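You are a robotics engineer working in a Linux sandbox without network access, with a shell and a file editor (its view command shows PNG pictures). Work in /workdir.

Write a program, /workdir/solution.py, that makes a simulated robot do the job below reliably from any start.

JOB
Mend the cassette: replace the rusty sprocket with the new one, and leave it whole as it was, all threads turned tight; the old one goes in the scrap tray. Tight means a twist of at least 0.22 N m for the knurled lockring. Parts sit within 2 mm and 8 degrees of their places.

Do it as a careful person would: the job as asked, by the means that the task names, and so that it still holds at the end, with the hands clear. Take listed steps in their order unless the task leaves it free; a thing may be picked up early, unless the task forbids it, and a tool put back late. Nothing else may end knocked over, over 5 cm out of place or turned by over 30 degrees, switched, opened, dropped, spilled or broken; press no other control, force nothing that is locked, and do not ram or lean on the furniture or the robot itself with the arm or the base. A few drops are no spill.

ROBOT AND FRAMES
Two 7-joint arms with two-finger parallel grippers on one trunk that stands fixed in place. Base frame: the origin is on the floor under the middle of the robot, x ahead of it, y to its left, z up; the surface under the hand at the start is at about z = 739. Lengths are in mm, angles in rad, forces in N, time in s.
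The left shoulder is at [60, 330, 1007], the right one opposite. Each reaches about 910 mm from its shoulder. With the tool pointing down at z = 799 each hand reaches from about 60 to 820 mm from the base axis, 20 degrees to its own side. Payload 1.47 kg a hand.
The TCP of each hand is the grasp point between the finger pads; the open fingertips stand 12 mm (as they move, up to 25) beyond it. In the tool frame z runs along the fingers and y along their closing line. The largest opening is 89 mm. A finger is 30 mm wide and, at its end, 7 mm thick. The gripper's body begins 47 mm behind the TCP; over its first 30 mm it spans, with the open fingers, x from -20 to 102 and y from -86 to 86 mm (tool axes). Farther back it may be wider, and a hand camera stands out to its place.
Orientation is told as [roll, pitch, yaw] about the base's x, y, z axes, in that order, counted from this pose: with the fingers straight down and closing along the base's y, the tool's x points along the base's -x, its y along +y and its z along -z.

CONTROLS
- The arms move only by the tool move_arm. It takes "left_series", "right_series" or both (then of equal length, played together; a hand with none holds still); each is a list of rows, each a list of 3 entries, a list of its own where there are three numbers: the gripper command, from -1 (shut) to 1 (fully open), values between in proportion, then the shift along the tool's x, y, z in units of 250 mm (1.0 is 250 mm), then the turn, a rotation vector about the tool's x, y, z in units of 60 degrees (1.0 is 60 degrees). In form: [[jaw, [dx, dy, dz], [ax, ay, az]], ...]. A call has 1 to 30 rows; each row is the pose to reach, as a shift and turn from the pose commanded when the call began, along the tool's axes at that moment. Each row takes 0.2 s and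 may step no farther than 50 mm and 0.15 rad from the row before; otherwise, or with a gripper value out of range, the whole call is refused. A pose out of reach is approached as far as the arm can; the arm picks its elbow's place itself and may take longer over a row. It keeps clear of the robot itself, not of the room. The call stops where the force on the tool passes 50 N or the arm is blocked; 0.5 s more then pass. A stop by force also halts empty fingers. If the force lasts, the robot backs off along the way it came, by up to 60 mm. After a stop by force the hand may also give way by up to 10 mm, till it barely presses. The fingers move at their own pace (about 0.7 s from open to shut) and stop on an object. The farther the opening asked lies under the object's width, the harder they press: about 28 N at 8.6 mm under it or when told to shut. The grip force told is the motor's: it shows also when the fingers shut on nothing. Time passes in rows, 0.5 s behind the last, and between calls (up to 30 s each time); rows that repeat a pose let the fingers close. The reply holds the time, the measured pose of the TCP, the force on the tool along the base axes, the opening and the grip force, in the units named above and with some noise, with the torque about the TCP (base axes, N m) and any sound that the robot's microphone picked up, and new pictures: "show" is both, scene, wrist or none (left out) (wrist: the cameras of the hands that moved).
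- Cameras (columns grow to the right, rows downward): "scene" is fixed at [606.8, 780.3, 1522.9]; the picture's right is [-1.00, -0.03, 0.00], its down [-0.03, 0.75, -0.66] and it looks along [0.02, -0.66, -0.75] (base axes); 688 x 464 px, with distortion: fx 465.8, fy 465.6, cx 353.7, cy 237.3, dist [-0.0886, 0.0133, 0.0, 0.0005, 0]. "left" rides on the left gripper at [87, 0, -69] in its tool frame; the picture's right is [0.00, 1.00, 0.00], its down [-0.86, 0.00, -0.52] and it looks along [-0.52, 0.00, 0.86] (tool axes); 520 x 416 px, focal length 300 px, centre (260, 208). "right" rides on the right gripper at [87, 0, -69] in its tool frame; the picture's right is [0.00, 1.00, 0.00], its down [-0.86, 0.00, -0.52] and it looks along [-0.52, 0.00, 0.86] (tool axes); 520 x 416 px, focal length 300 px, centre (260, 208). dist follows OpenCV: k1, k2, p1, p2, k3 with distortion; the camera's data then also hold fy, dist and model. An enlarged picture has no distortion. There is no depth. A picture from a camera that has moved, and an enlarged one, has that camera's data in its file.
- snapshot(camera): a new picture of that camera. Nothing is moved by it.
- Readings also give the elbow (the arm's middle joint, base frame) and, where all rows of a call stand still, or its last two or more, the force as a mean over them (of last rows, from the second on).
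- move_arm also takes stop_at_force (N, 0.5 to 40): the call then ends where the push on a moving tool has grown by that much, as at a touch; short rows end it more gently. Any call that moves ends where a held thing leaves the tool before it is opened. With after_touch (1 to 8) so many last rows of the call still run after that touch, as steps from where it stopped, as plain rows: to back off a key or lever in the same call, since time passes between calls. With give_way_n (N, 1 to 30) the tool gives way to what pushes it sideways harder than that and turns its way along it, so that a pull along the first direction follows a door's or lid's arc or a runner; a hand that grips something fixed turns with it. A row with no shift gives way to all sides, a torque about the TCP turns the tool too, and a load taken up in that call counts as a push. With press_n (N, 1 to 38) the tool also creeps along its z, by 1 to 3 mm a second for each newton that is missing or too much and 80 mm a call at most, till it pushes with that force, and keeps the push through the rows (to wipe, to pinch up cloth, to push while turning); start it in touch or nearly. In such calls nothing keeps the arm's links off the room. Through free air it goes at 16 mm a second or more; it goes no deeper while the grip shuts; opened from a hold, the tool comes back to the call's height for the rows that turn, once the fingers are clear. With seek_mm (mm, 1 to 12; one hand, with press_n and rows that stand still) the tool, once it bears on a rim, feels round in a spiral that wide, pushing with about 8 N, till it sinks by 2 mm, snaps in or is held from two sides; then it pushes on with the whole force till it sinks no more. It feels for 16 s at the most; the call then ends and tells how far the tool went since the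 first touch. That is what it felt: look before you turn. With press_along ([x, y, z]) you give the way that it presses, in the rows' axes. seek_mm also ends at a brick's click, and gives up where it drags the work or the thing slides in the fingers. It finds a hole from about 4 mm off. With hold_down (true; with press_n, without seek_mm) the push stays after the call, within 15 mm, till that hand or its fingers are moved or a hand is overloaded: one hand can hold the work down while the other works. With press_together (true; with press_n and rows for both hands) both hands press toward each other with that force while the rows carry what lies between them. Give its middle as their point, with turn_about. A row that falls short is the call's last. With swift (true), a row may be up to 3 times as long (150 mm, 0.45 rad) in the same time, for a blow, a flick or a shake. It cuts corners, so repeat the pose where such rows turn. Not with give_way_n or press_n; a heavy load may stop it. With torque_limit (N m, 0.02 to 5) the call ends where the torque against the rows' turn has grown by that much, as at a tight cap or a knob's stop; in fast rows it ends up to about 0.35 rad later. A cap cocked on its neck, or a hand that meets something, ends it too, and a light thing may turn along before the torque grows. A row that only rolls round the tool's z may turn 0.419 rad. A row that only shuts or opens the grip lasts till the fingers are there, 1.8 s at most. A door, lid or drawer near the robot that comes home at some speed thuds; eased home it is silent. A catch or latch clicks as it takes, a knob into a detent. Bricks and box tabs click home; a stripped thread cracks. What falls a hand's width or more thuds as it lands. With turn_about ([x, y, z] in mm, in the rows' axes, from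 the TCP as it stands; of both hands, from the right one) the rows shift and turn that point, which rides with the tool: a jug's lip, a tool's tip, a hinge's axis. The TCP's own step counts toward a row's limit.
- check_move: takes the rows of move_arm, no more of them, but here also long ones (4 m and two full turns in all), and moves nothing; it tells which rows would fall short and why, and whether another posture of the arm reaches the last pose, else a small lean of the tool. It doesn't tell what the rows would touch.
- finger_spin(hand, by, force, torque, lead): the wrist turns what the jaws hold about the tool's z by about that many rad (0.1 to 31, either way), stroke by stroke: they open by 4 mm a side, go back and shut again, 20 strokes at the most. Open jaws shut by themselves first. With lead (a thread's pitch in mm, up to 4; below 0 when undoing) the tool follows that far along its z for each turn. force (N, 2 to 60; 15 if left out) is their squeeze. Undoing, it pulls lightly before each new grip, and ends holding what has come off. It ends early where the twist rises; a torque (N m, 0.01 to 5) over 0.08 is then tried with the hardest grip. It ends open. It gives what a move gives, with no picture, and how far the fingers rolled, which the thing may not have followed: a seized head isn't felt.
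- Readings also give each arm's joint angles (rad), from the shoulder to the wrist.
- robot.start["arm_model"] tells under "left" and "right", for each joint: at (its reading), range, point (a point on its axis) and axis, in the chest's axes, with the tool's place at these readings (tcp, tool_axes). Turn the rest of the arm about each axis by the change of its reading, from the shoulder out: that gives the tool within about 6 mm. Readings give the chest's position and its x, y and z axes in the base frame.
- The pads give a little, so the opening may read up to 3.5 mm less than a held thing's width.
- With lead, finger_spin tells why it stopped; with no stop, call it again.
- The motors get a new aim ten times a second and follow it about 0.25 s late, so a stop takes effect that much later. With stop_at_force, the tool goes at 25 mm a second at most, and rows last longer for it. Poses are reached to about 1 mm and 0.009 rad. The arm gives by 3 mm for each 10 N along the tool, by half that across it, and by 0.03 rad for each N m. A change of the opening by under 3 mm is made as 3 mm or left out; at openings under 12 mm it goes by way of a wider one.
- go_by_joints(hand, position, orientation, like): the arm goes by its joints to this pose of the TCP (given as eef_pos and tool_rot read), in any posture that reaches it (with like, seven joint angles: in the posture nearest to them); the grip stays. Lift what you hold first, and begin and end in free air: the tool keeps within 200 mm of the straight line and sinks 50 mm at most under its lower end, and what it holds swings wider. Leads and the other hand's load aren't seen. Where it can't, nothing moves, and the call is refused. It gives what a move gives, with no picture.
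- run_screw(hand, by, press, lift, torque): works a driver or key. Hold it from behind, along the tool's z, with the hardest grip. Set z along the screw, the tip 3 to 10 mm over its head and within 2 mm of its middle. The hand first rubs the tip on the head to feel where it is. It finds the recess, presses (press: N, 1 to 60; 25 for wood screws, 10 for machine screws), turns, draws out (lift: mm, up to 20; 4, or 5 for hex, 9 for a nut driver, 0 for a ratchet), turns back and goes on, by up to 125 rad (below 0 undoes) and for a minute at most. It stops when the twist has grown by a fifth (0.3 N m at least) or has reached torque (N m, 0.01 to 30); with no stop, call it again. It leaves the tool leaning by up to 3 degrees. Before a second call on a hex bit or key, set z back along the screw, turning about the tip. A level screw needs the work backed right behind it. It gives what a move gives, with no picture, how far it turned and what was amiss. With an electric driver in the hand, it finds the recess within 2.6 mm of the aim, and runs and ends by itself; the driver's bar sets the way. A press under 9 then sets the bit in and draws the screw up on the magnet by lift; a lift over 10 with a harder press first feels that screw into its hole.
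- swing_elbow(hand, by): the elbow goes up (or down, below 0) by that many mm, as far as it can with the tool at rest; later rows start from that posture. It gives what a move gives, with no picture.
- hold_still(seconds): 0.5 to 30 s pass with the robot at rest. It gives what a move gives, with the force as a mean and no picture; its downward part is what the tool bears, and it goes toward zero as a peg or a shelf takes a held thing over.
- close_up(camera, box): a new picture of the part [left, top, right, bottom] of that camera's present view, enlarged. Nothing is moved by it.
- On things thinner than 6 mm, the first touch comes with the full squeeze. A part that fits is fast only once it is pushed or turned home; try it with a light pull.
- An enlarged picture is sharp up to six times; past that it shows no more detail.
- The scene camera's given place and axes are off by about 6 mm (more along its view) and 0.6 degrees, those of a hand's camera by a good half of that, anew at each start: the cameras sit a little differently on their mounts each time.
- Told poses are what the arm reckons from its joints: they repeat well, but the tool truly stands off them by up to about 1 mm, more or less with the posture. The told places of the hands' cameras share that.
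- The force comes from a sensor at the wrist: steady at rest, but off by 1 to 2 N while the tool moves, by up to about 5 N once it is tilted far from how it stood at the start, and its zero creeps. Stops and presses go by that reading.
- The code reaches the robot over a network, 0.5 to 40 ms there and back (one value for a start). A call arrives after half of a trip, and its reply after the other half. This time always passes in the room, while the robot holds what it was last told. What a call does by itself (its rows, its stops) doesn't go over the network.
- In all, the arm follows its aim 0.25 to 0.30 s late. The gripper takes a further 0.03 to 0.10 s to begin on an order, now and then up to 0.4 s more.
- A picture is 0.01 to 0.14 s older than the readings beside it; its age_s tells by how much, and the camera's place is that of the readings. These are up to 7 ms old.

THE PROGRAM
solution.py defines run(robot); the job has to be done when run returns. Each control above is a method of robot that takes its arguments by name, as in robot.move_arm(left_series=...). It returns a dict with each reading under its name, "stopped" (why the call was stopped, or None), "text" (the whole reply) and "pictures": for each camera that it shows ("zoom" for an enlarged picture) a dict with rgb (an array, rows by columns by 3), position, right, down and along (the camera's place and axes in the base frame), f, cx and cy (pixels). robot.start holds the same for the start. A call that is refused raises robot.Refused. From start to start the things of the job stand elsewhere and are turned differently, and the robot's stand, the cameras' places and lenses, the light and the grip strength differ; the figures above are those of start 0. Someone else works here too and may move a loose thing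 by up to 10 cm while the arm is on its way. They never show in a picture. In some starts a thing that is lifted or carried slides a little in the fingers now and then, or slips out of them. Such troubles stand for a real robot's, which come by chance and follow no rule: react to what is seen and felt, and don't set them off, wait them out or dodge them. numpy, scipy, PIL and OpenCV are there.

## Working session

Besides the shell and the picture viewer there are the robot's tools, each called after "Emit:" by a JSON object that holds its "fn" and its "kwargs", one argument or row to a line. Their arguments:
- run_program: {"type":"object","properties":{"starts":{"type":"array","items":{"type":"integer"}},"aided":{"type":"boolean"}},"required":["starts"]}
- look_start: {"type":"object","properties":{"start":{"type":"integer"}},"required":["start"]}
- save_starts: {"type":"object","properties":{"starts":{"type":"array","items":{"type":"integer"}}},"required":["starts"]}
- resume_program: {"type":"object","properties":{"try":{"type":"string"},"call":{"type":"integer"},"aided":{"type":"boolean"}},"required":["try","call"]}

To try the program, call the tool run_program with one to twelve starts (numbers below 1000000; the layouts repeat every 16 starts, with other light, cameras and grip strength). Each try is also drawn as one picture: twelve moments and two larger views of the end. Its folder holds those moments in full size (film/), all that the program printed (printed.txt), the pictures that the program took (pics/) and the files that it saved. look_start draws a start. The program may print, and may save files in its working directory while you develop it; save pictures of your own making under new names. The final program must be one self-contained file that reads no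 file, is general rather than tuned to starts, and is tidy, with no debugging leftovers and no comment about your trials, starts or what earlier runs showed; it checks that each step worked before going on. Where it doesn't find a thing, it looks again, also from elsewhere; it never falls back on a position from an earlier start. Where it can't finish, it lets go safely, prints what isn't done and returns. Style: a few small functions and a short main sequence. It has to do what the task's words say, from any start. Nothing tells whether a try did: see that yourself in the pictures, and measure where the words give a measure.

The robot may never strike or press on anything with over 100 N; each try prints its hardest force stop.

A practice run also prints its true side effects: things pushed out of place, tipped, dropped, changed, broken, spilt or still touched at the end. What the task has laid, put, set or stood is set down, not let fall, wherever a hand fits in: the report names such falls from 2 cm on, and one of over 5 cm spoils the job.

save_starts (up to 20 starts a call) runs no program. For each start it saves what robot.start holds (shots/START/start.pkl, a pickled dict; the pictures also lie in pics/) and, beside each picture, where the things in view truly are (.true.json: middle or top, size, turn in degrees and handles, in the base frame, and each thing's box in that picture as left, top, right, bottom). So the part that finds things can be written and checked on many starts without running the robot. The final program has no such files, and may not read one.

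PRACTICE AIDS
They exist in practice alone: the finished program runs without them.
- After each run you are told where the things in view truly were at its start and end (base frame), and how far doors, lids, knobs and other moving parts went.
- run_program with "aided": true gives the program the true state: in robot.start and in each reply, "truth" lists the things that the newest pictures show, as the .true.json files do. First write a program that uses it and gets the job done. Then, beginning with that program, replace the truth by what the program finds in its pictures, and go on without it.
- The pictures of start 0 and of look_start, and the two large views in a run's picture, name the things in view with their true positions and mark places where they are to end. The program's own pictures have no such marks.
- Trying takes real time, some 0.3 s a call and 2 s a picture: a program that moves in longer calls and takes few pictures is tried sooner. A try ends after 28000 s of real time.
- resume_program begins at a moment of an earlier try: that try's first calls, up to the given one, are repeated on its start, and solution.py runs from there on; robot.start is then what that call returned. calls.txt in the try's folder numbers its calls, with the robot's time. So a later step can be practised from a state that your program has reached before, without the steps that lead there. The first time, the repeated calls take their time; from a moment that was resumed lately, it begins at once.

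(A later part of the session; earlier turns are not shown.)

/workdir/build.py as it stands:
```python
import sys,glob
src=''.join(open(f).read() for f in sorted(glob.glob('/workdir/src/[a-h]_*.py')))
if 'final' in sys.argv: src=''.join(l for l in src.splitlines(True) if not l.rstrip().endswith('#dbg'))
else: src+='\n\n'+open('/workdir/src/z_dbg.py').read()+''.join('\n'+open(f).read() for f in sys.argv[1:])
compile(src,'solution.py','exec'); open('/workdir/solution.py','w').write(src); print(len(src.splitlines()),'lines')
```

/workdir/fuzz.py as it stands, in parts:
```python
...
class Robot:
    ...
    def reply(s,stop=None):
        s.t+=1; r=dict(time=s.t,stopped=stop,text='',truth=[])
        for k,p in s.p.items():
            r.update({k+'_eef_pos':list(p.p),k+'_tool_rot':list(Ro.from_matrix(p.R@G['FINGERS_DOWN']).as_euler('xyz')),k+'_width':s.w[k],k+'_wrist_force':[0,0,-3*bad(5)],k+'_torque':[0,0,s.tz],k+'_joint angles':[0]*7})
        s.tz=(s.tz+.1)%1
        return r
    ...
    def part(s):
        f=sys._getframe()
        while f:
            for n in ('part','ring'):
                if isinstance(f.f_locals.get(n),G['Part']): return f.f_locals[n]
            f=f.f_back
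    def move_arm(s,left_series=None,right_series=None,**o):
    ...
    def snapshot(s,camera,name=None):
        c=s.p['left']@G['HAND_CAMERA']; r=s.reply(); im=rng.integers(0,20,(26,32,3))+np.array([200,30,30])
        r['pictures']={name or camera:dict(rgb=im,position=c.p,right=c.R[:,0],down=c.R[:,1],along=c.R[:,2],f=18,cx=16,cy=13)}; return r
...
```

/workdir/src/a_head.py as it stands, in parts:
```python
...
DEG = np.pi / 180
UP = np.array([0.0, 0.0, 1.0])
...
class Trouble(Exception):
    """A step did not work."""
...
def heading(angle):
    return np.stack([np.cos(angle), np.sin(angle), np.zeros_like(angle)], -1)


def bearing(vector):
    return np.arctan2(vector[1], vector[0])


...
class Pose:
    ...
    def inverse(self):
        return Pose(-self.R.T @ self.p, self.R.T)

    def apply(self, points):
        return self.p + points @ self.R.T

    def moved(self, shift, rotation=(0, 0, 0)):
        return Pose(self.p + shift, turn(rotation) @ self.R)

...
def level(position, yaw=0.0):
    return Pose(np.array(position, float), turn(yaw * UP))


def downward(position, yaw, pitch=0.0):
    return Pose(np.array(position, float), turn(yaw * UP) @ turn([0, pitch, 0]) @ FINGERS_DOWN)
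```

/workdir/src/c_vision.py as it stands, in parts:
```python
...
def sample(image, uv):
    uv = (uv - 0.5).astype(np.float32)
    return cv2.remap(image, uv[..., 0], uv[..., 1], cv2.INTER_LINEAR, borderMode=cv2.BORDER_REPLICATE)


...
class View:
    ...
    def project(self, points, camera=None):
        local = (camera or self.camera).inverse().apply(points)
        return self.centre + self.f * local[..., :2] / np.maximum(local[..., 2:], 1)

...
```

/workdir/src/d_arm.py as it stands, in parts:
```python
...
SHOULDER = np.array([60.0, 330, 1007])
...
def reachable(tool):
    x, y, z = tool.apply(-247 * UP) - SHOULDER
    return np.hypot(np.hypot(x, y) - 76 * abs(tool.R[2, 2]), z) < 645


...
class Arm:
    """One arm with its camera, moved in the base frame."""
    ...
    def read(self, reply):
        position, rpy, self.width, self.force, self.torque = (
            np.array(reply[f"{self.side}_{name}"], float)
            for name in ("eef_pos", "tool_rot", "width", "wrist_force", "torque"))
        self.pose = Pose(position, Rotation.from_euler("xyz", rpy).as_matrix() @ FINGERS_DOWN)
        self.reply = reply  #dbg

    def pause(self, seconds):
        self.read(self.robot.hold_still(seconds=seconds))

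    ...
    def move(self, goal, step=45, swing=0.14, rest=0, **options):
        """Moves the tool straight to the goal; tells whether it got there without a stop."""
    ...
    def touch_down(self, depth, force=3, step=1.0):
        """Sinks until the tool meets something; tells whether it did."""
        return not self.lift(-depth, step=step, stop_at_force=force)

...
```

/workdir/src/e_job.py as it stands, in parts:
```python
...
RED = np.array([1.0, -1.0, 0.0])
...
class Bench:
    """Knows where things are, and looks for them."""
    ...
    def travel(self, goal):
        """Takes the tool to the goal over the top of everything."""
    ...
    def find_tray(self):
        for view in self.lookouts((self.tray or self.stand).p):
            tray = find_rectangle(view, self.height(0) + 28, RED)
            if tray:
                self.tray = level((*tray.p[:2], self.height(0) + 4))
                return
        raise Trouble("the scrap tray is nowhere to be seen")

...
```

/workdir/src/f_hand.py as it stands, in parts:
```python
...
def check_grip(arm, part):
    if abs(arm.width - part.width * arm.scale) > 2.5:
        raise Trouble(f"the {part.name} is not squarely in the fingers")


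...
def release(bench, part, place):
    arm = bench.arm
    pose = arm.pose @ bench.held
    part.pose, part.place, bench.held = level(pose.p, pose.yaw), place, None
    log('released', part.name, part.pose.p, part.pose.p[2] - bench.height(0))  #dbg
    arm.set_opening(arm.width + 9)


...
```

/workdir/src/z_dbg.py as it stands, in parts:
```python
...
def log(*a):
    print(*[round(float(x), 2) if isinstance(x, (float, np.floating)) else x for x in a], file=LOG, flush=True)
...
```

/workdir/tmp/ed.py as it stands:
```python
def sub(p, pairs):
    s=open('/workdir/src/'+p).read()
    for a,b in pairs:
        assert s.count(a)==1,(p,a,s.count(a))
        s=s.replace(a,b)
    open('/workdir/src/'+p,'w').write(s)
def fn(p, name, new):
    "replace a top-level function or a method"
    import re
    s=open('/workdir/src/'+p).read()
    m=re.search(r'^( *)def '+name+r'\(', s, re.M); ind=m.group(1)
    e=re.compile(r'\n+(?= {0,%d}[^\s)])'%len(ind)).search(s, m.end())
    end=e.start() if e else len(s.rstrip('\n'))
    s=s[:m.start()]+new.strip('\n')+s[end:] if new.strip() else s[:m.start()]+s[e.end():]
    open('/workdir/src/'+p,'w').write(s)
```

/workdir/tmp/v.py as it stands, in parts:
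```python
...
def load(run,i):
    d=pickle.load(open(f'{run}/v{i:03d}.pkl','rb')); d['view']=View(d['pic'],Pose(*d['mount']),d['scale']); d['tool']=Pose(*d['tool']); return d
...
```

```bash
cd /workdir && for r in 027_start10 024_start0; do grep -m1 -B13 -A14 '^MISHAP.*not squarely' runs/$r/log.txt | grep -v 'picture\|contrast' | cut -c1-150; echo; done; tail -3 runs/028_start117/calls.txt | cut -c1-300; grep -n ' 380\.\| 379\.' runs/028_start117/calls.txt | cut -c1-400
```

```text
sight upper spacer 0.87 [538.   145.54 747.74] [ 1.41 -0.45 -0.67] 0.2 9.13
plan -1.31 -45.31 9.35 0.15
      t=299.9 [539.7 160.3 888. ] yaw=-45.1 w=46.1 [ 0.5 -0.6 -0.7] Tz=-0.01 [0.6 0.3 2.5]  
      t=303.1 [539.3 160.1 823.7] yaw=-45.1 w=46.1 [ 0.5 -0.8 -0.4] Tz=-0.02 [0.6 0.4 2.5] {'stop_at_force': 4} 
      t=305.4 [532.1 158.1 779.9] yaw=-45.1 w=46.1 [ 0.4 -0.8 -0.5] Tz=-0.01 [0.6 0.5 2.5] {'stop_at_force': 4} 
      t=306.6 [532.2 158.2 779.9] yaw=-45.1 w=46.1 [ 0.4 -0.7 -0.3] Tz=-0.01 [0.6 0.5 2.5]  
      t=307.6 [532.  157.7 779.6] yaw=-45.3 w=46.1 [ 0.5 -0.6 -0.6] Tz=-0.01 [0.6 0.5 2.5]  
      t=310.1 [532.6 156.5 771.5] yaw=-45.2 w=46.1 [ 0.3 -0.6 -0.1] Tz=-0.01 [0.6 0.5 2.5] {'stop_at_force': 3} stopped in row 10 : F
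      t=311.1 [532.6 156.5 771.5] yaw=-45.2 w=46.1 [ 0.3 -0.6 -0.4] Tz=-0.01 [0.6 0.5 2.5]  
depth [ 0.61  0.02 -0.84]
      t=312.2 [531.7 156.5 771.2] yaw=-45.1 w=0.0 [ 0.6 -0.8 -0.5] Tz=-0.02 [0.6 0.5 2.5]  
MISHAP upper spacer the upper spacer is not squarely in the fingers
STATE 7 upper spacer astray -> parked t=312.2
TRUTH [(([506.0, 228.0, 745.0], -90.0, 0), array([-105., -113.,    1.]))]
      t=315.2 [531.8 156.4 771.2] yaw=-45.1 w=9.9 [ 0.5 -0.6 -0.6] Tz=-0.01 [0.6 0.5 2.5]  
      t=316.7 [532.5 156.  887.9] yaw=-45.1 w=9.9 [ 0.6 -0.7 -0.7] Tz=-0.01 [0.6 0.3 2.5]  
      t=320.3 [524.3 158.7 935.9] yaw=-158.0 w=9.9 [-0.2 -0.3 -0.6] Tz=0.01 [0.5 0.1 0.7]  
      t=324.0 [516.2 162.  984.7] yaw=89.8 w=9.9 [ 0.3 -1.2 -0.5] Tz=-0.01 [ 0.4 -0.  -1.6]  
      t=325.1 [516.  161.7 984.7] yaw=89.8 w=9.9 [ 0.5 -1.2 -0.5] Tz=-0.03 [ 0.4 -0.  -1.6]  
spot -4.0 -92.0 62.33
      t=328.8 [527.4 153.5 935.7] yaw=-157.8 w=88.7 [ 0.1 -0.5 -0.5] Tz=0.01 [0.4 0.1 0.7]  
      t=332.4 [537.5 145.8 886.7] yaw=-45.0 w=88.7 [-0.2 -0.1 -0.7] Tz=-0.01 [0.6 0.2 2.7]  
      t=333.5 [538.2 146.  887.4] yaw=-45.2 w=88.7 [-0.3 -0.2 -0.7] Tz=0.0 [0.6 0.2 2.7]  
sight upper spacer 0.19 [548.6  133.65 754.06] [ 10.6  -11.88   6.32] -3.41 23.39

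      t=236.4 [735.1 105.1 846.4] yaw=79.0 w=44.5 [0.1 0.4 0.6] Tz=0.0 [ 0.2  1.1 -1.4] {'stop_at_force': 3} stopped in row 11 : F
      t=237.3 [735.2 105.1 846.3] yaw=79.0 w=44.5 [-0.2  0.5  1.8] Tz=0.0 [ 0.2  1.1 -1.4]  
depth [ 0.47  0.45 -0.59]
      t=238.5 [734.9 104.8 847.1] yaw=79.0 w=38.7 [-0.3  0.4  2.4] Tz=0.0 [ 0.2  1.1 -1.4]  
grasped upper spacer 40.64 [ 0.11  0.14 24.38] [-0.3  0.4  2.4]
      t=240.0 [734.7 104.9 858.3] yaw=79.0 w=38.7 [ 0.2  0.6 -0.2] Tz=-0.01 [ 0.2  1.1 -1.4] {'stop_at_force': 10} 
      t=240.9 [734.6 104.8 879.5] yaw=79.0 w=38.7 [-0.1  0.2  0.2] Tz=0.0 [ 0.2  1.1 -1.4]  
      t=242.5 [587.9 174.7 880.1] yaw=90.3 w=38.7 [0.3 0.3 0.1] Tz=0.0 [ 0.   0.4 -1.2]  
      t=243.8 [587.6 174.3 807.1] yaw=90.2 w=38.7 [ 0.3  0.3 -0.3] Tz=0.0 [ 0.   0.5 -1.2]  
held upper spacer 0.92 [ 0.07  0.03 24.81] [-0.05 -0.1   0.42] [-0.05 -0.43  0.  ]
      t=245.3 [587.4 174.1 767.4] yaw=90.2 w=38.7 [-0.1  0.3 -0.2] Tz=0.01 [ 0.   0.6 -1.1]  
      t=246.8 [588.9 173.7 767. ] yaw=90.1 w=17.3 [1.  0.6 3.8] Tz=-0.02 [ 0.   0.6 -1.1] {'stop_at_force': 3} stops so far: 1, the hardest at 57 N | 
MISHAP upper spacer the upper spacer is not squarely in the fingers
      t=248.1 [587.8 174.3 876.7] yaw=90.1 w=0.0 [ 0.   0.4 -0.1] Tz=0.0 [-0.   0.4 -1.2]  stops so far: 1, the hardest at 57 N
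      t=249.3 [566.3 132.2 978.1] yaw=90.2 w=0.0 [-0.4  0.3 -0.4] Tz=0.01 [-0.2  0.2 -1.5]  stops so far: 1, the hardest at 57 N
      t=250.4 [566.4 132.2 977.9] yaw=90.2 w=0.0 [-0.1  0.  -0.2] Tz=0.0 [-0.2  0.2 -1.5]  stops so far: 1, the hardest at 57 N
spot -20.0 -86.0 62.33
      t=252.6 [546.8  -3.6 877. ] yaw=90.3 w=0.0 [-0.3  0.5 -0.2] Tz=0.0 [ 0.3  0.5 -0.8]  stops so far: 1, the hardest at 57 N
      t=254.8 [545.8  -4.6 804.4] yaw=90.3 w=0.0 [0.1 0.2 0. ] Tz=0.01 [ 0.3  0.6 -0.8]  stops so far: 1, the hardest at 57 N
      t=260.0 [545.2  -5.4 762.9] yaw=90.3 w=0.0 [-0.4  0.6  0.3] Tz=0.0 [ 0.3  0.7 -0.8] {'stop_at_force': 3} stops so far: 1, the hardest at 57 N | 
released upper spacer [544.92  -5.44 738.1 ] -0.55
      t=261.0 [545.   -5.6 763.5] yaw=90.3 w=9.6 [-0.9 -0.5  2. ] Tz=0.0 [ 0.3  0.7 -0.8]  stops so far: 1, the hardest at 57 N
      t=262.0 [544.9  -5.1 763.5] yaw=90.2 w=18.9 [-1.  -0.9  2.5] Tz=0.0 [ 0.3  0.7 -0.8]  stops so far: 1, the hardest at 57 N
      t=263.5 [544.8  -5.2 878.1] yaw=90.3 w=18.9 [-0.2  0.4 -0.1] Tz=0.0 [ 0.3  0.5 -0.8]  stops so far: 1, the hardest at 57 N
STATE 4 upper spacer park t=263.5
      t=265.0 [567.  132.7 980.6] yaw=89.8 w=18.9 [ 0.   0.2 -0.3] Tz=0.01 [-0.2  0.2 -1.5]  stops so far: 1, the hardest at 57 N

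451 647.4 s move_arm
452 648.6 s move_arm
453 648.6 s snapshot
254:254 379.1 s move_arm
255:255 380.3 s move_arm
```

```bash
cd /workdir && cat > tmp/x4.py <<'EOF'
def run(robot):
    r = robot.snapshot(camera='left'); t = r['truth']
    t = t if isinstance(t, list) else [x for v in t.values() for x in (v['things'] if isinstance(v, dict) else v)]
    print(r['left_eef_pos'], r['left_width'], [(x['name'], x['centre']) for x in t if 'spacer' in x['name']])
    raise SystemExit('probe only')
EOF
python3 build.py tmp/x4.py
```

```text
1247 lines
```

Emit:
{"fn": "resume_program", "kwargs": {
  "try": "028_start117",
  "call": 254,
  "aided": true
}}

```text
start 117: the program crashed; ended at 379 s after 1 calls; force stops 0; side effects: none; picture: runs/029_start117/film.png
truly, at the start (base frame, mm): riveted sprocket cluster middle [681.0, 86.0, 811.0], turned -82.0 degrees; sixteen tooth sprocket middle [681.0, 86.0, 820.0], turned -82.0 degrees; new sprocket middle [594.0, 415.0, 761.0], turned -32.0 degrees; thirteen tooth sprocket middle [681.0, 86.0, 829.0], turned -82.0 degrees; twelve tooth sprocket middle [681.0, 86.0, 834.0], turned -82.0 degrees; knurled lockring middle [681.0, 86.0, 838.0], turned -114.0 degrees; rusty sprocket middle [681.0, 86.0, 824.0], turned -82.0 degrees; scrap top [749.0, -67.0, 746.0], turned -79.0 degrees
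truly, at the end (base frame, mm): riveted sprocket cluster middle [681.0, 86.0, 811.0], turned -82.0 degrees; sixteen tooth sprocket middle [681.0, 86.0, 820.0], turned -82.0 degrees; new sprocket middle [681.0, 86.0, 825.0], turned -82.0 degrees; spacer ring middle [519.0, 212.0, 744.0], turned -86.0 degrees; thirteen tooth sprocket middle [558.0, -20.0, 747.0], turned -90.0 degrees; twelve tooth sprocket middle [521.0, 64.0, 753.0], turned -90.0 degrees; knurled lockring middle [521.0, 60.0, 748.0], turned -121.0 degrees; rusty sprocket middle [749.0, -65.0, 747.0], turned -30.0 degrees; scrap top [749.0, -67.0, 746.0], turned -79.0 degrees; cassette stand middle [681.0, 86.0, 790.0], turned -82.0 degrees; sprocket board middle [652.0, 329.0, 753.0], turned -82.0 degrees; scrap tray middle [749.0, -67.0, 757.0], turned -79.0 degrees; cassette leaflet middle [956.0, 160.0, 875.0], turned -78.0 degrees
Traceback (most recent call last):
  File "solution.py", line 1246, in run
    print(r['left_eef_pos'], r['left_width'], [(x['name'], x['centre']) for x in t if 'spacer' in x['name']])
          ~^^^^^^^^^^^^^^^^
KeyError: 'left_eef_pos'
```

```bash
cd /workdir && cat > tmp/edit3.py <<'EOF'
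exec(open('tmp/ed.py').read())
fn('f_hand.py','scrap','''
def tray_below(bench):
    """Whether the tray's red floor shows where it should, on the camera's side of the held part."""
    view, floor = bench.arm.view(), bench.tray.p
    arc = floor + 37 * heading(bearing(floor - SHOULDER) + np.linspace(-0.8, 0.8, 7))
    log('tray', sample(view.image, view.project(arc)[None])[0] @ RED, bench.arm.pose.tilt / DEG)  #dbg
    return np.min(sample(view.image, view.project(arc)[None]) @ RED) > 0.3


def scrap(bench, part):
    """Sets the part down in the tray, with the hand leaning outward as far as the distance needs."""
    arm = bench.arm
    for _ in range(3):
        floor = bench.tray.p
        tools = (downward(floor, bearing(SHOULDER - floor), lean) @ level(-bench.held.p)
                 for lean in np.arange(0, 60, 3) * DEG)
        tool = next((tool for tool in tools if reachable(tool.moved(90 * UP))), None)
        if not tool:
            raise Trouble("the scrap tray is out of reach")
        bench.travel(tool.moved(65 * UP))
        past_rim = tray_below(bench) and not arm.touch_down(48 - 30 * np.sin(tool.tilt), step=3)
        if past_rim and arm.touch_down(30) and tray_below(bench):
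            check_grip(arm, part)
            return release(bench, part, "tray")
        arm.move(tool.moved(65 * UP))
        bench.find_tray()
    raise Trouble("the way into the scrap tray is not free")
''')
EOF
python3 tmp/edit3.py; cat > tmp/x5.py <<'EOF'
TRUE = {'lockring': 'lockring', '12': 'twelve', '13': 'thirteen', 'upper': 'spacer', 'lower': 'spacer', 'rusty': 'rusty', 'new': 'new spr'}
def truth(robot, part, cams=('left', 'scene')):
    for cam in cams:
        t = robot.snapshot(camera=cam)['truth']
        t = t if isinstance(t, list) else [x for v in t.values() for x in (v['things'] if isinstance(v, dict) else v)]
        t = [(x['name'], x['centre'], x['yaw'], x['tilt']) for x in t if TRUE[part.name.split()[0]] in x['name']]
        if t: break
    return t
class Over(BaseException): pass
real_run, real_follow, real_state, real_init = run, Arm.follow, save_state, Bench.__init__
def run(robot):
    global save_state
    rng = np.random.default_rng(int(robot.start['pictures']['left']['rgb'].sum()) + SEED); B = []; since = [0]
    def init(self, robot): real_init(self, robot); B.append(self)
    def follow(arm, steps, **options):
        length = np.linalg.norm(steps[-1][0])
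        if (B and B[0].held and arm.side == 'left' and arm.holding and not options and length > 25 and arm.pose.tilt < 1
                and arm.reply['time'] < 1000 and rng.random() < RATE * (len(steps) + 3) / 8):
            k = int(rng.integers(len(steps))); steps = (steps + [steps[-1]])[:k + 2]; jaw = (arm.width + 8) / 44.5 - 1
            arm.read(robot.move_arm(left_series=[[-1 if i < k else float(jaw), list(s / 250), list(r / (60 * DEG))] for i, (s, r) in enumerate(steps)]))
            arm.aim = arm.pose; arm.opening = float(arm.width); since[0] = arm.reply['time']
            log('DROP', B[0].stand.inverse().apply(arm.pose.p).round())
            raise Trouble('dropped')
        return real_follow(arm, steps, **options)
    def save_state(bench, part, goal):
        real_state(bench, part, goal)
        if part.place == 'astray':
            bench.arm.pause(1.5)
            t = truth(robot, part, ['scene']) or truth(robot, part, ['left'])
            log('TRUTH', [(k[1:], bench.stand.inverse().apply(np.array(k[1])).round()) for k in t])
            if bench.arm.reply['time'] > since[0] + 300 > 300: raise Over
        if bench.arm.reply['time'] > 1400: raise Over
    Bench.__init__, Arm.follow = init, follow
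    try: real_run(robot)
    except Over: print('over')
    raise SystemExit('harness')
SEED, RATE = 1, 0.11
EOF
python3 build.py tmp/x5.py; python3 - <<'EOF'
import pickle,glob
s=pickle.load(open(sorted(glob.glob('/workdir/shots/*/start.pkl'))[0],'rb')); print(s['pictures']['left']['rgb'].sum())
EOF
```

```text
1285 lines
50149258
```

Emit:
{"fn": "run_program", "kwargs": {
  "starts": [0,1,2,3,4,6,7,9,10,11,12,15],
  "aided": true
}}

```text
start 0: the program crashed; ended at 1237 s after 715 calls; force stops 0; side effects: none; picture: runs/030_start0/film.png
truly, at the start (base frame, mm): riveted sprocket cluster middle [734.0, 104.0, 805.0], turned -101.0 degrees; sixteen tooth sprocket middle [734.0, 104.0, 813.0], turned -101.0 degrees; new sprocket middle [759.0, 444.0, 756.0], turned -51.0 degrees; thirteen tooth sprocket middle [734.0, 104.0, 822.0], turned -101.0 degrees; twelve tooth sprocket middle [734.0, 104.0, 827.0], turned -101.0 degrees; knurled lockring middle [734.0, 104.0, 831.0], turned -54.0 degrees; rusty sprocket middle [734.0, 104.0, 817.0], turned -101.0 degrees; scrap top [658.0, -85.0, 743.0], turned -103.0 degrees; scrap tray middle [658.0, -85.0, 754.0], turned -103.0 degrees
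truly, at the end (base frame, mm): riveted sprocket cluster middle [735.0, 104.0, 805.0], turned -101.0 degrees; sixteen tooth sprocket middle [735.0, 104.0, 813.0], turned -101.0 degrees; new sprocket middle [735.0, 104.0, 817.0], turned -101.0 degrees; thirteen tooth sprocket middle [735.0, 104.0, 822.0], turned -102.0 degrees; twelve tooth sprocket middle [734.0, 104.0, 827.0], turned -102.0 degrees; knurled lockring middle [734.0, 104.0, 829.0], turned -95.0 degrees; rusty sprocket middle [659.0, -82.0, 744.0], turned -35.0 degrees; scrap top [658.0, -85.0, 743.0], turned -103.0 degrees; cassette stand middle [734.0, 104.0, 785.0], turned -101.0 degrees; scrap tray middle [658.0, -85.0, 754.0], turned -103.0 degrees; sprocket board middle [788.0, 343.0, 748.0], turned -102.0 degrees; cassette leaflet middle [959.0, 60.0, 871.0], turned -105.0 degrees
Mishap with the lockring: dropped.
Mishap with the 12 tooth sprocket: dropped.
Mishap with the new sprocket: dropped.
Mishap with the 13 tooth sprocket: dropped.
Mishap with the 13 tooth sprocket: dropped.
Mishap with the 13 tooth sprocket: dropped.
Mishap with the 13 tooth sprocket: dropped.
Mishap with the 13 tooth sprocket: the 13 tooth sprocket is not squarely in the fingers.
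The cassette is mended and tight.
harness

start 1: the program crashed; ended at 1253 s after 728 calls; force stops 0; side effects: wc sprocket is still touched; picture: runs/030_start1/film.png
truly, at the start (base frame, mm): riveted sprocket cluster middle [694.0, 75.0, 798.0], turned -99.0 degrees; sixteen tooth sprocket middle [694.0, 75.0, 806.0], turned -99.0 degrees; new sprocket middle [709.0, 406.0, 748.0], turned -49.0 degrees; thirteen tooth sprocket middle [694.0, 75.0, 816.0], turned -99.0 degrees; twelve tooth sprocket middle [694.0, 75.0, 821.0], turned -99.0 degrees; knurled lockring middle [694.0, 75.0, 824.0], turned 157.0 degrees; rusty sprocket middle [694.0, 75.0, 811.0], turned -99.0 degrees; scrap top [638.0, -166.0, 734.0], turned -123.0 degrees; scrap tray middle [638.0, -166.0, 744.0], turned -123.0 degrees; cassette stand middle [694.0, 75.0, 777.0], turned -99.0 degrees; sprocket board middle [737.0, 316.0, 740.0], turned -99.0 degrees
truly, at the end (base frame, mm): riveted sprocket cluster middle [693.0, 75.0, 798.0], turned -98.0 degrees; sixteen tooth sprocket middle [693.0, 75.0, 806.0], turned -99.0 degrees; new sprocket middle [693.0, 75.0, 811.0], turned -99.0 degrees; thirteen tooth sprocket middle [694.0, 75.0, 816.0], turned -99.0 degrees; spacer ring middle [694.0, 75.0, 819.0], turned -35.0 degrees; twelve tooth sprocket middle [533.0, 80.0, 780.0], turned -159.0 degrees; knurled lockring middle [522.0, 53.0, 735.0], turned 27.0 degrees; rusty sprocket middle [639.0, -166.0, 735.0], turned -40.0 degrees; scrap top [638.0, -167.0, 734.0], turned -123.0 degrees; cassette stand middle [694.0, 75.0, 777.0], turned -99.0 degrees; scrap tray middle [638.0, -167.0, 744.0], turned -123.0 degrees; sprocket board middle [737.0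, 316.0, 740.0], turned -99.0 degrees; cassette leaflet middle [900.0, 26.0, 863.0], turned -100.0 degrees
Mishap with the lockring: the part slipped out of the fingers.
Mishap with the lockring: dropped.
Mishap with the lockring: dropped.
Mishap with the 12 tooth sprocket: dropped.
Mishap with the 12 tooth sprocket: dropped.
Mishap with the 12 tooth sprocket: dropped.
Mishap with the 12 tooth sprocket: dropped.
Mishap with the upper spacer: dropped.
Mishap with the upper spacer: dropped.
Mishap with the upper spacer: dropped.
Mishap with the upper spacer: dropped.
Mishap with the upper spacer: something is in the way to the upper spacer.
Mishap with the upper spacer: something is in the way to the upper spacer.
Mishap with the upper spacer: the upper spacer is not squarely in the fingers.
Mishap with the 12 tooth sprocket: the lockring is not where it was parked.
over
harness

start 2: the program crashed; ended at 716 s after 490 calls; force stops 0; side effects: none; picture: runs/030_start2/film.png
truly, at the start (base frame, mm): riveted sprocket cluster middle [667.0, 125.0, 803.0], turned -98.0 degrees; sixteen tooth sprocket middle [667.0, 125.0, 810.0], turned -98.0 degrees; new sprocket middle [676.0, 458.0, 754.0], turned -48.0 degrees; thirteen tooth sprocket middle [667.0, 125.0, 820.0], turned -98.0 degrees; twelve tooth sprocket middle [667.0, 125.0, 824.0], turned -98.0 degrees; knurled lockring middle [667.0, 125.0, 828.0], turned 162.0 degrees; rusty sprocket middle [667.0, 125.0, 815.0], turned -98.0 degrees; scrap top [636.0, -117.0, 741.0], turned -97.0 degrees; scrap tray middle [636.0, -117.0, 751.0], turned -97.0 degrees; cassette stand middle [667.0, 125.0, 783.0], turned -98.0 degrees; club jersey middle [708.0, -376.0, 773.0], its own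 corners (two of the hem, then the upper outer ends) [[629.0, -360.0, 739.0], [706.0, -353.0, 739.0], [709.0, -476.0, 738.0], [659.0, -295.0, 740.0]], the middle of its top edge [791.0, -441.0, 739.0], 17% lying open
truly, at the end (base frame, mm): riveted sprocket cluster middle [667.0, 125.0, 803.0], turned -98.0 degrees; sixteen tooth sprocket middle [667.0, 125.0, 810.0], turned -98.0 degrees; new sprocket middle [667.0, 125.0, 815.0], turned -98.0 degrees; thirteen tooth sprocket middle [667.0, 126.0, 820.0], turned -98.0 degrees; twelve tooth sprocket middle [667.0, 125.0, 824.0], turned -100.0 degrees; knurled lockring middle [667.0, 125.0, 827.0], turned -54.0 degrees; rusty sprocket middle [636.0, -117.0, 742.0], turned -38.0 degrees; scrap top [636.0, -118.0, 741.0], turned -97.0 degrees; cassette stand middle [667.0, 125.0, 783.0], turned -98.0 degrees; sprocket board middle [710.0, 367.0, 747.0], turned -99.0 degrees; scrap tray middle [636.0, -118.0, 751.0], turned -97.0 degrees; cassette leaflet middle [919.0, 91.0, 870.0], turned -109.0 degrees
Mishap with the new sprocket: dropped.
Mishap with the upper spacer: dropped.
Mishap with the upper spacer: the part slipped out of the fingers.
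The cassette is mended and tight.
harness

start 3: the program crashed; ended at 1369 s after 804 calls; force stops 0; side effects: none; picture: runs/030_start3/film.png
truly, at the start (base frame, mm): riveted sprocket cluster middle [687.0, 69.0, 803.0], turned -101.0 degrees; sixteen tooth sprocket middle [688.0, 69.0, 811.0], turned -101.0 degrees; new sprocket middle [716.0, 410.0, 753.0], turned -51.0 degrees; thirteen tooth sprocket middle [688.0, 69.0, 821.0], turned -101.0 degrees; twelve tooth sprocket middle [688.0, 69.0, 826.0], turned -101.0 degrees; knurled lockring middle [687.0, 69.0, 829.0], turned -101.0 degrees; rusty sprocket middle [688.0, 69.0, 816.0], turned -101.0 degrees; scrap top [670.0, -109.0, 738.0], turned -127.0 degrees; scrap tray middle [670.0, -109.0, 748.0], turned -127.0 degrees; red towel middle [799.0, 608.0, 750.0], its own corners [[825.0, 544.0, 735.0], [893.0, 607.0, 735.0], [716.0, 652.0, 735.0], [705.0, 491.0, 735.0]], 35% lying open
truly, at the end (base frame, mm): riveted sprocket cluster middle [688.0, 69.0, 803.0], turned -101.0 degrees; sixteen tooth sprocket middle [687.0, 69.0, 811.0], turned -101.0 degrees; new sprocket middle [687.0, 69.0, 816.0], turned -101.0 degrees; thirteen tooth sprocket middle [687.0, 69.0, 821.0], turned -101.0 degrees; twelve tooth sprocket middle [688.0, 69.0, 826.0], turned -102.0 degrees; knurled lockring middle [688.0, 69.0, 829.0], turned 139.0 degrees; rusty sprocket middle [676.0, -105.0, 739.0], turned -42.0 degrees; scrap top [670.0, -108.0, 738.0], turned -127.0 degrees; cassette stand middle [688.0, 69.0, 782.0], turned -101.0 degrees; scrap tray middle [670.0, -108.0, 748.0], turned -127.0 degrees; sprocket board middle [740.0, 309.0, 745.0], turned -101.0 degrees; cassette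 leaflet middle [964.0, 21.0, 867.0], turned -108.0 degrees
Mishap with the lockring: the part slipped out of the fingers.
Mishap with the lockring: dropped.
Mishap with the lower spacer: the part slipped out of the fingers.
Mishap with the lower spacer: dropped.
Mishap with the lower spacer: dropped.
Mishap with the lower spacer: dropped.
Mishap with the rusty sprocket: the part slipped out of the fingers.
Mishap with the lower spacer: the lower spacer is not squarely in the fingers.
Mishap with the 13 tooth sprocket: dropped.
Mishap with the 12 tooth sprocket: dropped.
Mishap with the 12 tooth sprocket: the part slipped out of the fingers.
The cassette is mended and tight.
harness

start 4: the program crashed; ended at 1281 s after 824 calls; force stops 0; side effects: none; picture: runs/030_start4/film.png
truly, at the start (base frame, mm): riveted sprocket cluster middle [635.0, 166.0, 798.0], turned -81.0 degrees; sixteen tooth sprocket middle [635.0, 166.0, 806.0], turned -81.0 degrees; new sprocket middle [537.0, 495.0, 749.0], turned -31.0 degrees; thirteen tooth sprocket middle [635.0, 166.0, 815.0], turned -81.0 degrees; twelve tooth sprocket middle [635.0, 166.0, 820.0], turned -81.0 degrees; knurled lockring middle [635.0, 166.0, 823.0], turned 91.0 degrees; rusty sprocket middle [635.0, 166.0, 810.0], turned -81.0 degrees; scrap top [628.0, -45.0, 736.0], turned -60.0 degrees; sprocket board middle [600.0, 409.0, 741.0], turned -81.0 degrees; scrap tray middle [628.0, -45.0, 748.0], turned -60.0 degrees; cassette stand middle [635.0, 166.0, 778.0], turned -81.0 degrees
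truly, at the end (base frame, mm): riveted sprocket cluster middle [635.0, 166.0, 798.0], turned -81.0 degrees; sixteen tooth sprocket middle [635.0, 166.0, 806.0], turned -80.0 degrees; new sprocket middle [635.0, 167.0, 810.0], turned -81.0 degrees; thirteen tooth sprocket middle [634.0, 166.0, 815.0], turned -81.0 degrees; twelve tooth sprocket middle [635.0, 166.0, 820.0], turned -82.0 degrees; knurled lockring middle [635.0, 166.0, 822.0], turned -26.0 degrees; rusty sprocket middle [627.0, -45.0, 737.0], turned -34.0 degrees; scrap top [628.0, -45.0, 736.0], turned -60.0 degrees; cassette stand middle [635.0, 166.0, 778.0], turned -81.0 degrees; sprocket board middle [598.0, 407.0, 741.0], turned -81.0 degrees; cassette leaflet middle [864.0, 253.0, 865.0], turned -87.0 degrees; scrap tray middle [628.0, -45.0, 748.0], turned -60.0 degrees
Mishap with the lockring: dropped.
Mishap with the lockring: dropped.
Mishap with the 12 tooth sprocket: dropped.
Mishap with the 13 tooth sprocket: dropped.
Mishap with the 13 tooth sprocket: dropped.
Mishap with the lower spacer: dropped.
Mishap with the lower spacer: the part slipped out of the fingers.
Mishap with the lower spacer: dropped.
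Mishap with the lower spacer: dropped.
Mishap with the lower spacer: the part slipped out of the fingers.
Mishap with the upper spacer: the part slipped out of the fingers.
The cassette is mended and tight.
harness

start 6: the program crashed; ended at 1205 s after 791 calls; force stops 0; side effects: none; picture: runs/030_start6/film.png
truly, at the start (base frame, mm): riveted sprocket cluster middle [646.0, 105.0, 802.0], turned -83.0 degrees; sixteen tooth sprocket middle [646.0, 105.0, 810.0], turned -83.0 degrees; new sprocket middle [563.0, 425.0, 756.0], turned -33.0 degrees; thirteen tooth sprocket middle [646.0, 105.0, 820.0], turned -83.0 degrees; twelve tooth sprocket middle [646.0, 105.0, 824.0], turned -83.0 degrees; knurled lockring middle [646.0, 105.0, 827.0], turned -83.0 degrees; rusty sprocket middle [646.0, 105.0, 815.0], turned -83.0 degrees; scrap top [654.0, -80.0, 741.0], turned -109.0 degrees; scrap tray middle [654.0, -80.0, 752.0], turned -109.0 degrees; cassette stand middle [646.0, 105.0, 782.0], turned -83.0 degrees; sprocket board middle [620.0, 349.0, 747.0], turned -83.0 degrees
truly, at the end (base frame, mm): riveted sprocket cluster middle [646.0, 105.0, 802.0], turned -83.0 degrees; sixteen tooth sprocket middle [646.0, 105.0, 810.0], turned -83.0 degrees; new sprocket middle [646.0, 105.0, 815.0], turned -83.0 degrees; thirteen tooth sprocket middle [646.0, 105.0, 820.0], turned -83.0 degrees; twelve tooth sprocket middle [646.0, 105.0, 824.0], turned -84.0 degrees; knurled lockring middle [646.0, 105.0, 827.0], turned -160.0 degrees; rusty sprocket middle [661.0, -79.0, 742.0], turned -34.0 degrees; scrap top [654.0, -80.0, 741.0], turned -109.0 degrees; cassette stand middle [646.0, 105.0, 782.0], turned -83.0 degrees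; sprocket board middle [620.0, 349.0, 747.0], turned -83.0 degrees; scrap tray middle [654.0, -80.0, 752.0], turned -109.0 degrees; cassette leaflet middle [879.0, 153.0, 870.0], turned -86.0 degrees
Mishap with the lockring: dropped.
Mishap with the lockring: dropped.
Mishap with the lockring: dropped.
Mishap with the lockring: dropped.
Mishap with the lower spacer: dropped.
Mishap with the lower spacer: dropped.
Mishap with the lower spacer: dropped.
Mishap with the rusty sprocket: dropped.
Mishap with the lower spacer: dropped.
Mishap with the lower spacer: dropped.
Mishap with the lower spacer: dropped.
Mishap with the lower spacer: dropped.
Mishap with the upper spacer: dropped.
The cassette is mended and tight.
harness

start 7: the program crashed; ended at 810 s after 538 calls; force stops 0; side effects: none; picture: runs/030_start7/film.png
truly, at the start (base frame, mm): riveted sprocket cluster middle [713.0, 83.0, 815.0], turned -96.0 degrees; sixteen tooth sprocket middle [713.0, 83.0, 823.0], turned -96.0 degrees; new sprocket middle [710.0, 422.0, 763.0], turned -46.0 degrees; thirteen tooth sprocket middle [713.0, 83.0, 833.0], turned -96.0 degrees; twelve tooth sprocket middle [713.0, 83.0, 838.0], turned -96.0 degrees; knurled lockring middle [713.0, 83.0, 841.0], turned -176.0 degrees; rusty sprocket middle [713.0, 83.0, 828.0], turned -96.0 degrees; scrap top [670.0, -91.0, 749.0], turned -115.0 degrees
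truly, at the end (base frame, mm): riveted sprocket cluster middle [713.0, 83.0, 815.0], turned -96.0 degrees; sixteen tooth sprocket middle [713.0, 83.0, 823.0], turned -96.0 degrees; new sprocket middle [713.0, 83.0, 828.0], turned -97.0 degrees; thirteen tooth sprocket middle [713.0, 83.0, 833.0], turned -97.0 degrees; twelve tooth sprocket middle [713.0, 83.0, 838.0], turned -97.0 degrees; knurled lockring middle [713.0, 83.0, 841.0], turned -180.0 degrees; rusty sprocket middle [670.0, -90.0, 750.0], turned -34.0 degrees; scrap top [670.0, -91.0, 749.0], turned -115.0 degrees; cassette stand middle [713.0, 83.0, 793.0], turned -96.0 degrees; scrap tray middle [670.0, -91.0, 759.0], turned -115.0 degrees; sprocket board middle [746.0, 326.0, 755.0], turned -96.0 degrees; cassette leaflet middle [929.0, 101.0, 878.0], turned -97.0 degrees
Mishap with the lockring: dropped.
Mishap with the lockring: the lockring does not show clearly in the fingers.
Mishap with the lower spacer: dropped.
The cassette is mended and tight.
harness

start 9: the program crashed; ended at 999 s after 551 calls; force stops 0; side effects: wc scrap was pushed out of place; wc scrap was dropped, not set down; picture: runs/030_start9/film.png
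truly, at the start (base frame, mm): riveted sprocket cluster middle [590.0, 284.0, 803.0], turned -81.0 degrees; sixteen tooth sprocket middle [590.0, 284.0, 812.0], turned -81.0 degrees; new sprocket middle [496.0, 610.0, 752.0], turned -31.0 degrees; thirteen tooth sprocket middle [590.0, 284.0, 822.0], turned -81.0 degrees; twelve tooth sprocket middle [590.0, 284.0, 826.0], turned -81.0 degrees; knurled lockring middle [590.0, 284.0, 830.0], turned -122.0 degrees; rusty sprocket middle [590.0, 284.0, 817.0], turned -81.0 degrees; scrap top [614.0, 36.0, 739.0], turned -52.0 degrees; scrap tray middle [614.0, 36.0, 750.0], turned -52.0 degrees; sprocket board middle [556.0, 527.0, 745.0], turned -81.0 degrees; cassette stand middle [590.0, 284.0, 782.0], turned -81.0 degrees; club jersey middle [778.0, -182.0, 770.0], its own corners (two of the hem, then the upper outer ends) [[698.0, -190.0, 737.0], [770.0, -160.0, 736.0], [810.0, -276.0, 736.0], [707.0, -119.0, 738.0]], the middle of its top edge [878.0, -219.0, 737.0], 17% lying open; cassette leaflet middle [830.0, 368.0, 868.0], turned -89.0 degrees
truly, at the end (base frame, mm): riveted sprocket cluster middle [590.0, 284.0, 803.0], turned -81.0 degrees; sixteen tooth sprocket middle [590.0, 284.0, 812.0], turned -81.0 degrees; spacer ring middle [411.0, 132.0, 737.0], turned -89.0 degrees; thirteen tooth sprocket middle [439.0, 221.0, 739.0], turned 91.0 degrees; twelve tooth sprocket middle [500.0, 150.0, 746.0], turned -22.0 degrees; knurled lockring middle [501.0, 147.0, 740.0], turned 139.0 degrees; club jersey middle [778.0, -182.0, 770.0], its own corners (two of the hem, then the upper outer ends) [[698.0, -190.0, 737.0], [770.0, -160.0, 736.0], [810.0, -276.0, 736.0], [707.0, -119.0, 738.0]], the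 middle of its top edge [878.0, -219.0, 737.0], 17% lying open; cassette stand middle [590.0, 284.0, 782.0], turned -81.0 degrees; brake pad box middle [617.0, -15.0, 533.0], turned -81.0 degrees
truly, parts that move: brown mailer front wall turns from 90 (shut) to 0 (open) degrees: 0 at the start, 0 to 0 on the way, 0 at the end; brown mailer right front ear turns from 90 (shut) to 0 (open) degrees: -0 at the start, -0 to -0 on the way, -0 at the end
Mishap with the lockring: dropped.
Mishap with the lockring: the lockring does not show clearly in the fingers.
Mishap with the lockring: dropped.
Mishap with the lockring: the lockring does not show clearly in the fingers.
Mishap with the 12 tooth sprocket: dropped.
Mishap with the 12 tooth sprocket: dropped.
Mishap with the 13 tooth sprocket: dropped.
Mishap with the new sprocket: the new sprocket is nowhere to be seen.
Mishap with the new sprocket: the new sprocket is nowhere to be seen.
over
harness

start 10: the program crashed; ended at 775 s after 496 calls; force stops 0; side effects: none; picture: runs/030_start10/film.png
truly, at the start (base frame, mm): riveted sprocket cluster middle [629.0, 133.0, 812.0], turned -85.0 degrees; sixteen tooth sprocket middle [629.0, 133.0, 820.0], turned -85.0 degrees; new sprocket middle [558.0, 462.0, 762.0], turned -35.0 degrees; thirteen tooth sprocket middle [629.0, 133.0, 830.0], turned -85.0 degrees; twelve tooth sprocket middle [629.0, 133.0, 835.0], turned -85.0 degrees; knurled lockring middle [629.0, 133.0, 838.0], turned -142.0 degrees; rusty sprocket middle [629.0, 133.0, 825.0], turned -85.0 degrees; scrap top [644.0, -59.0, 748.0], turned -62.0 degrees; scrap tray middle [644.0, -59.0, 758.0], turned -62.0 degrees; sprocket board middle [611.0, 378.0, 754.0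], turned -85.0 degrees; cassette stand middle [629.0, 133.0, 791.0], turned -85.0 degrees
truly, at the end (base frame, mm): riveted sprocket cluster middle [629.0, 134.0, 812.0], turned -85.0 degrees; sixteen tooth sprocket middle [629.0, 134.0, 820.0], turned -85.0 degrees; new sprocket middle [629.0, 134.0, 825.0], turned -85.0 degrees; thirteen tooth sprocket middle [629.0, 133.0, 830.0], turned -85.0 degrees; twelve tooth sprocket middle [629.0, 134.0, 835.0], turned -86.0 degrees; knurled lockring middle [629.0, 134.0, 837.0], turned 52.0 degrees; rusty sprocket middle [646.0, -56.0, 748.0], turned -79.0 degrees; scrap top [648.0, -57.0, 748.0], turned -62.0 degrees; cassette stand middle [629.0, 134.0, 791.0], turned -85.0 degrees; sprocket board middle [612.0, 378.0, 754.0], turned -85.0 degrees; scrap tray middle [648.0, -57.0, 758.0], turned -62.0 degrees; cassette leaflet middle [897.0, 112.0, 876.0], turned -90.0 degrees
Mishap with the 12 tooth sprocket: dropped.
Mishap with the lower spacer: dropped.
Mishap with the rusty sprocket: dropped.
Mishap with the new sprocket: the new sprocket is stuck on its peg.
The cassette is mended and tight.
harness

start 11: the program crashed; ended at 1173 s after 732 calls; force stops 0; side effects: none; picture: runs/030_start11/film.png
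truly, at the start (base frame, mm): riveted sprocket cluster middle [721.0, 91.0, 796.0], turned -94.0 degrees; sixteen tooth sprocket middle [721.0, 91.0, 804.0], turned -94.0 degrees; new sprocket middle [705.0, 427.0, 749.0], turned -44.0 degrees; thirteen tooth sprocket middle [721.0, 91.0, 813.0], turned -94.0 degrees; twelve tooth sprocket middle [721.0, 91.0, 818.0], turned -94.0 degrees; knurled lockring middle [721.0, 91.0, 821.0], turned 19.0 degrees; rusty sprocket middle [721.0, 91.0, 809.0], turned -94.0 degrees; scrap top [700.0, -80.0, 735.0], turned -96.0 degrees; scrap tray middle [700.0, -80.0, 745.0], turned -96.0 degrees; cassette stand middle [721.0, 91.0, 776.0], turned -94.0 degrees
truly, at the end (base frame, mm): riveted sprocket cluster middle [721.0, 91.0, 796.0], turned -94.0 degrees; sixteen tooth sprocket middle [721.0, 91.0, 804.0], turned -93.0 degrees; new sprocket middle [721.0, 91.0, 809.0], turned -94.0 degrees; thirteen tooth sprocket middle [721.0, 91.0, 813.0], turned -94.0 degrees; twelve tooth sprocket middle [721.0, 91.0, 818.0], turned -95.0 degrees; knurled lockring middle [721.0, 91.0, 821.0], turned -64.0 degrees; rusty sprocket middle [701.0, -79.0, 736.0], turned -32.0 degrees; scrap top [701.0, -80.0, 735.0], turned -96.0 degrees; cassette stand middle [721.0, 91.0, 776.0], turned -94.0 degrees; sprocket board middle [744.0, 335.0, 741.0], turned -93.0 degrees; scrap tray middle [701.0, -80.0, 745.0], turned -96.0 degrees; cassette leaflet middle [962.0, 47.0, 864.0], turned -87.0 degrees
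Mishap with the 12 tooth sprocket: dropped.
Mishap with the upper spacer: dropped.
Mishap with the lower spacer: dropped.
Mishap with the lower spacer: something is in the way to the lower spacer.
Mishap with the lower spacer: something is in the way to the lower spacer.
Mishap with the lower spacer: something is in the way to the lower spacer.
Mishap with the lower spacer: the hand does not get to where it has to be.
Mishap with the lower spacer: dropped.
Mishap with the lower spacer: dropped.
Mishap with the new sprocket: the new sprocket is stuck on its peg.
Mishap with the new sprocket: dropped.
Mishap with the new sprocket: dropped.
Mishap with the new sprocket: dropped.
The cassette is mended and tight.
harness

start 12: the program crashed; ended at 720 s after 478 calls; force stops 0; side effects: none; picture: runs/030_start12/film.png
truly, at the start (base frame, mm): riveted sprocket cluster middle [689.0, 109.0, 796.0], turned -84.0 degrees; sixteen tooth sprocket middle [689.0, 109.0, 804.0], turned -84.0 degrees; new sprocket middle [610.0, 440.0, 750.0], turned -34.0 degrees; thirteen tooth sprocket middle [689.0, 109.0, 813.0], turned -84.0 degrees; twelve tooth sprocket middle [689.0, 109.0, 818.0], turned -84.0 degrees; knurled lockring middle [689.0, 109.0, 820.0], turned -84.0 degrees; rusty sprocket middle [689.0, 109.0, 808.0], turned -84.0 degrees; scrap top [678.0, -76.0, 736.0], turned -76.0 degrees; sprocket board middle [667.0, 353.0, 742.0], turned -84.0 degrees; cassette stand middle [689.0, 109.0, 776.0], turned -84.0 degrees; scrap tray middle [678.0, -76.0, 747.0], turned -76.0 degrees
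truly, at the end (base frame, mm): riveted sprocket cluster middle [689.0, 109.0, 796.0], turned -84.0 degrees; sixteen tooth sprocket middle [689.0, 109.0, 804.0], turned -84.0 degrees; new sprocket middle [689.0, 109.0, 808.0], turned -84.0 degrees; thirteen tooth sprocket middle [689.0, 109.0, 813.0], turned -83.0 degrees; twelve tooth sprocket middle [689.0, 109.0, 818.0], turned -85.0 degrees; knurled lockring middle [689.0, 109.0, 820.0], turned -8.0 degrees; rusty sprocket middle [678.0, -76.0, 737.0], turned -33.0 degrees; scrap top [678.0, -76.0, 736.0], turned -76.0 degrees; cassette stand middle [689.0, 109.0, 776.0], turned -84.0 degrees; sprocket board middle [667.0, 353.0, 742.0], turned -84.0 degrees; scrap tray middle [678.0, -76.0, 747.0], turned -76.0 degrees; cassette leaflet middle [938.0, 108.0, 864.0], turned -90.0 degrees
Mishap with the lockring: dropped.
Mishap with the 12 tooth sprocket: dropped.
Mishap with the lower spacer: dropped.
The cassette is mended and tight.
harness

start 15: the program crashed; ended at 1289 s after 845 calls; force stops 0; side effects: none; picture: runs/030_start15/film.png
truly, at the start (base frame, mm): riveted sprocket cluster middle [645.0, 159.0, 814.0], turned -77.0 degrees; sixteen tooth sprocket middle [645.0, 159.0, 822.0], turned -77.0 degrees; new sprocket middle [528.0, 472.0, 766.0], turned -27.0 degrees; thirteen tooth sprocket middle [645.0, 159.0, 832.0], turned -77.0 degrees; twelve tooth sprocket middle [645.0, 159.0, 837.0], turned -77.0 degrees; knurled lockring middle [645.0, 159.0, 840.0], turned 95.0 degrees; rusty sprocket middle [645.0, 159.0, 827.0], turned -77.0 degrees; scrap top [720.0, -75.0, 752.0], turned -62.0 degrees; sprocket board middle [593.0, 399.0, 758.0], turned -77.0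 degrees; cassette stand middle [645.0, 159.0, 794.0], turned -77.0 degrees; red towel middle [524.0, 696.0, 764.0], its own corners [[574.0, 648.0, 749.0], [609.0, 734.0, 749.0], [430.0, 702.0, 749.0], [486.0, 551.0, 749.0]], 35% lying open
truly, at the end (base frame, mm): riveted sprocket cluster middle [645.0, 159.0, 814.0], turned -77.0 degrees; sixteen tooth sprocket middle [645.0, 159.0, 822.0], turned -77.0 degrees; new sprocket middle [645.0, 159.0, 827.0], turned -77.0 degrees; thirteen tooth sprocket middle [645.0, 159.0, 832.0], turned -77.0 degrees; twelve tooth sprocket middle [645.0, 159.0, 837.0], turned -78.0 degrees; knurled lockring middle [645.0, 159.0, 839.0], turned 97.0 degrees; rusty sprocket middle [720.0, -73.0, 753.0], turned -9.0 degrees; scrap top [720.0, -75.0, 752.0], turned -62.0 degrees; cassette stand middle [645.0, 159.0, 794.0], turned -77.0 degrees; sprocket board middle [593.0, 399.0, 758.0], turned -77.0 degrees; cassette leaflet middle [905.0, 180.0, 881.0], turned -65.0 degrees; scrap tray middle [720.0, -75.0, 764.0], turned -62.0 degrees
Mishap with the lockring: dropped.
Mishap with the lockring: dropped.
Mishap with the lower spacer: dropped.
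Mishap with the lower spacer: the part slipped out of the fingers.
Mishap with the upper spacer: dropped.
Mishap with the upper spacer: dropped.
Mishap with the upper spacer: dropped.
Mishap with the upper spacer: dropped.
Mishap with the upper spacer: the part slipped out of the fingers.
Mishap with the upper spacer: the part slipped out of the fingers.
Mishap with the upper spacer: dropped.
Mishap with the upper spacer: the part slipped out of the fingers.
The cassette is mended and tight.
harness
```

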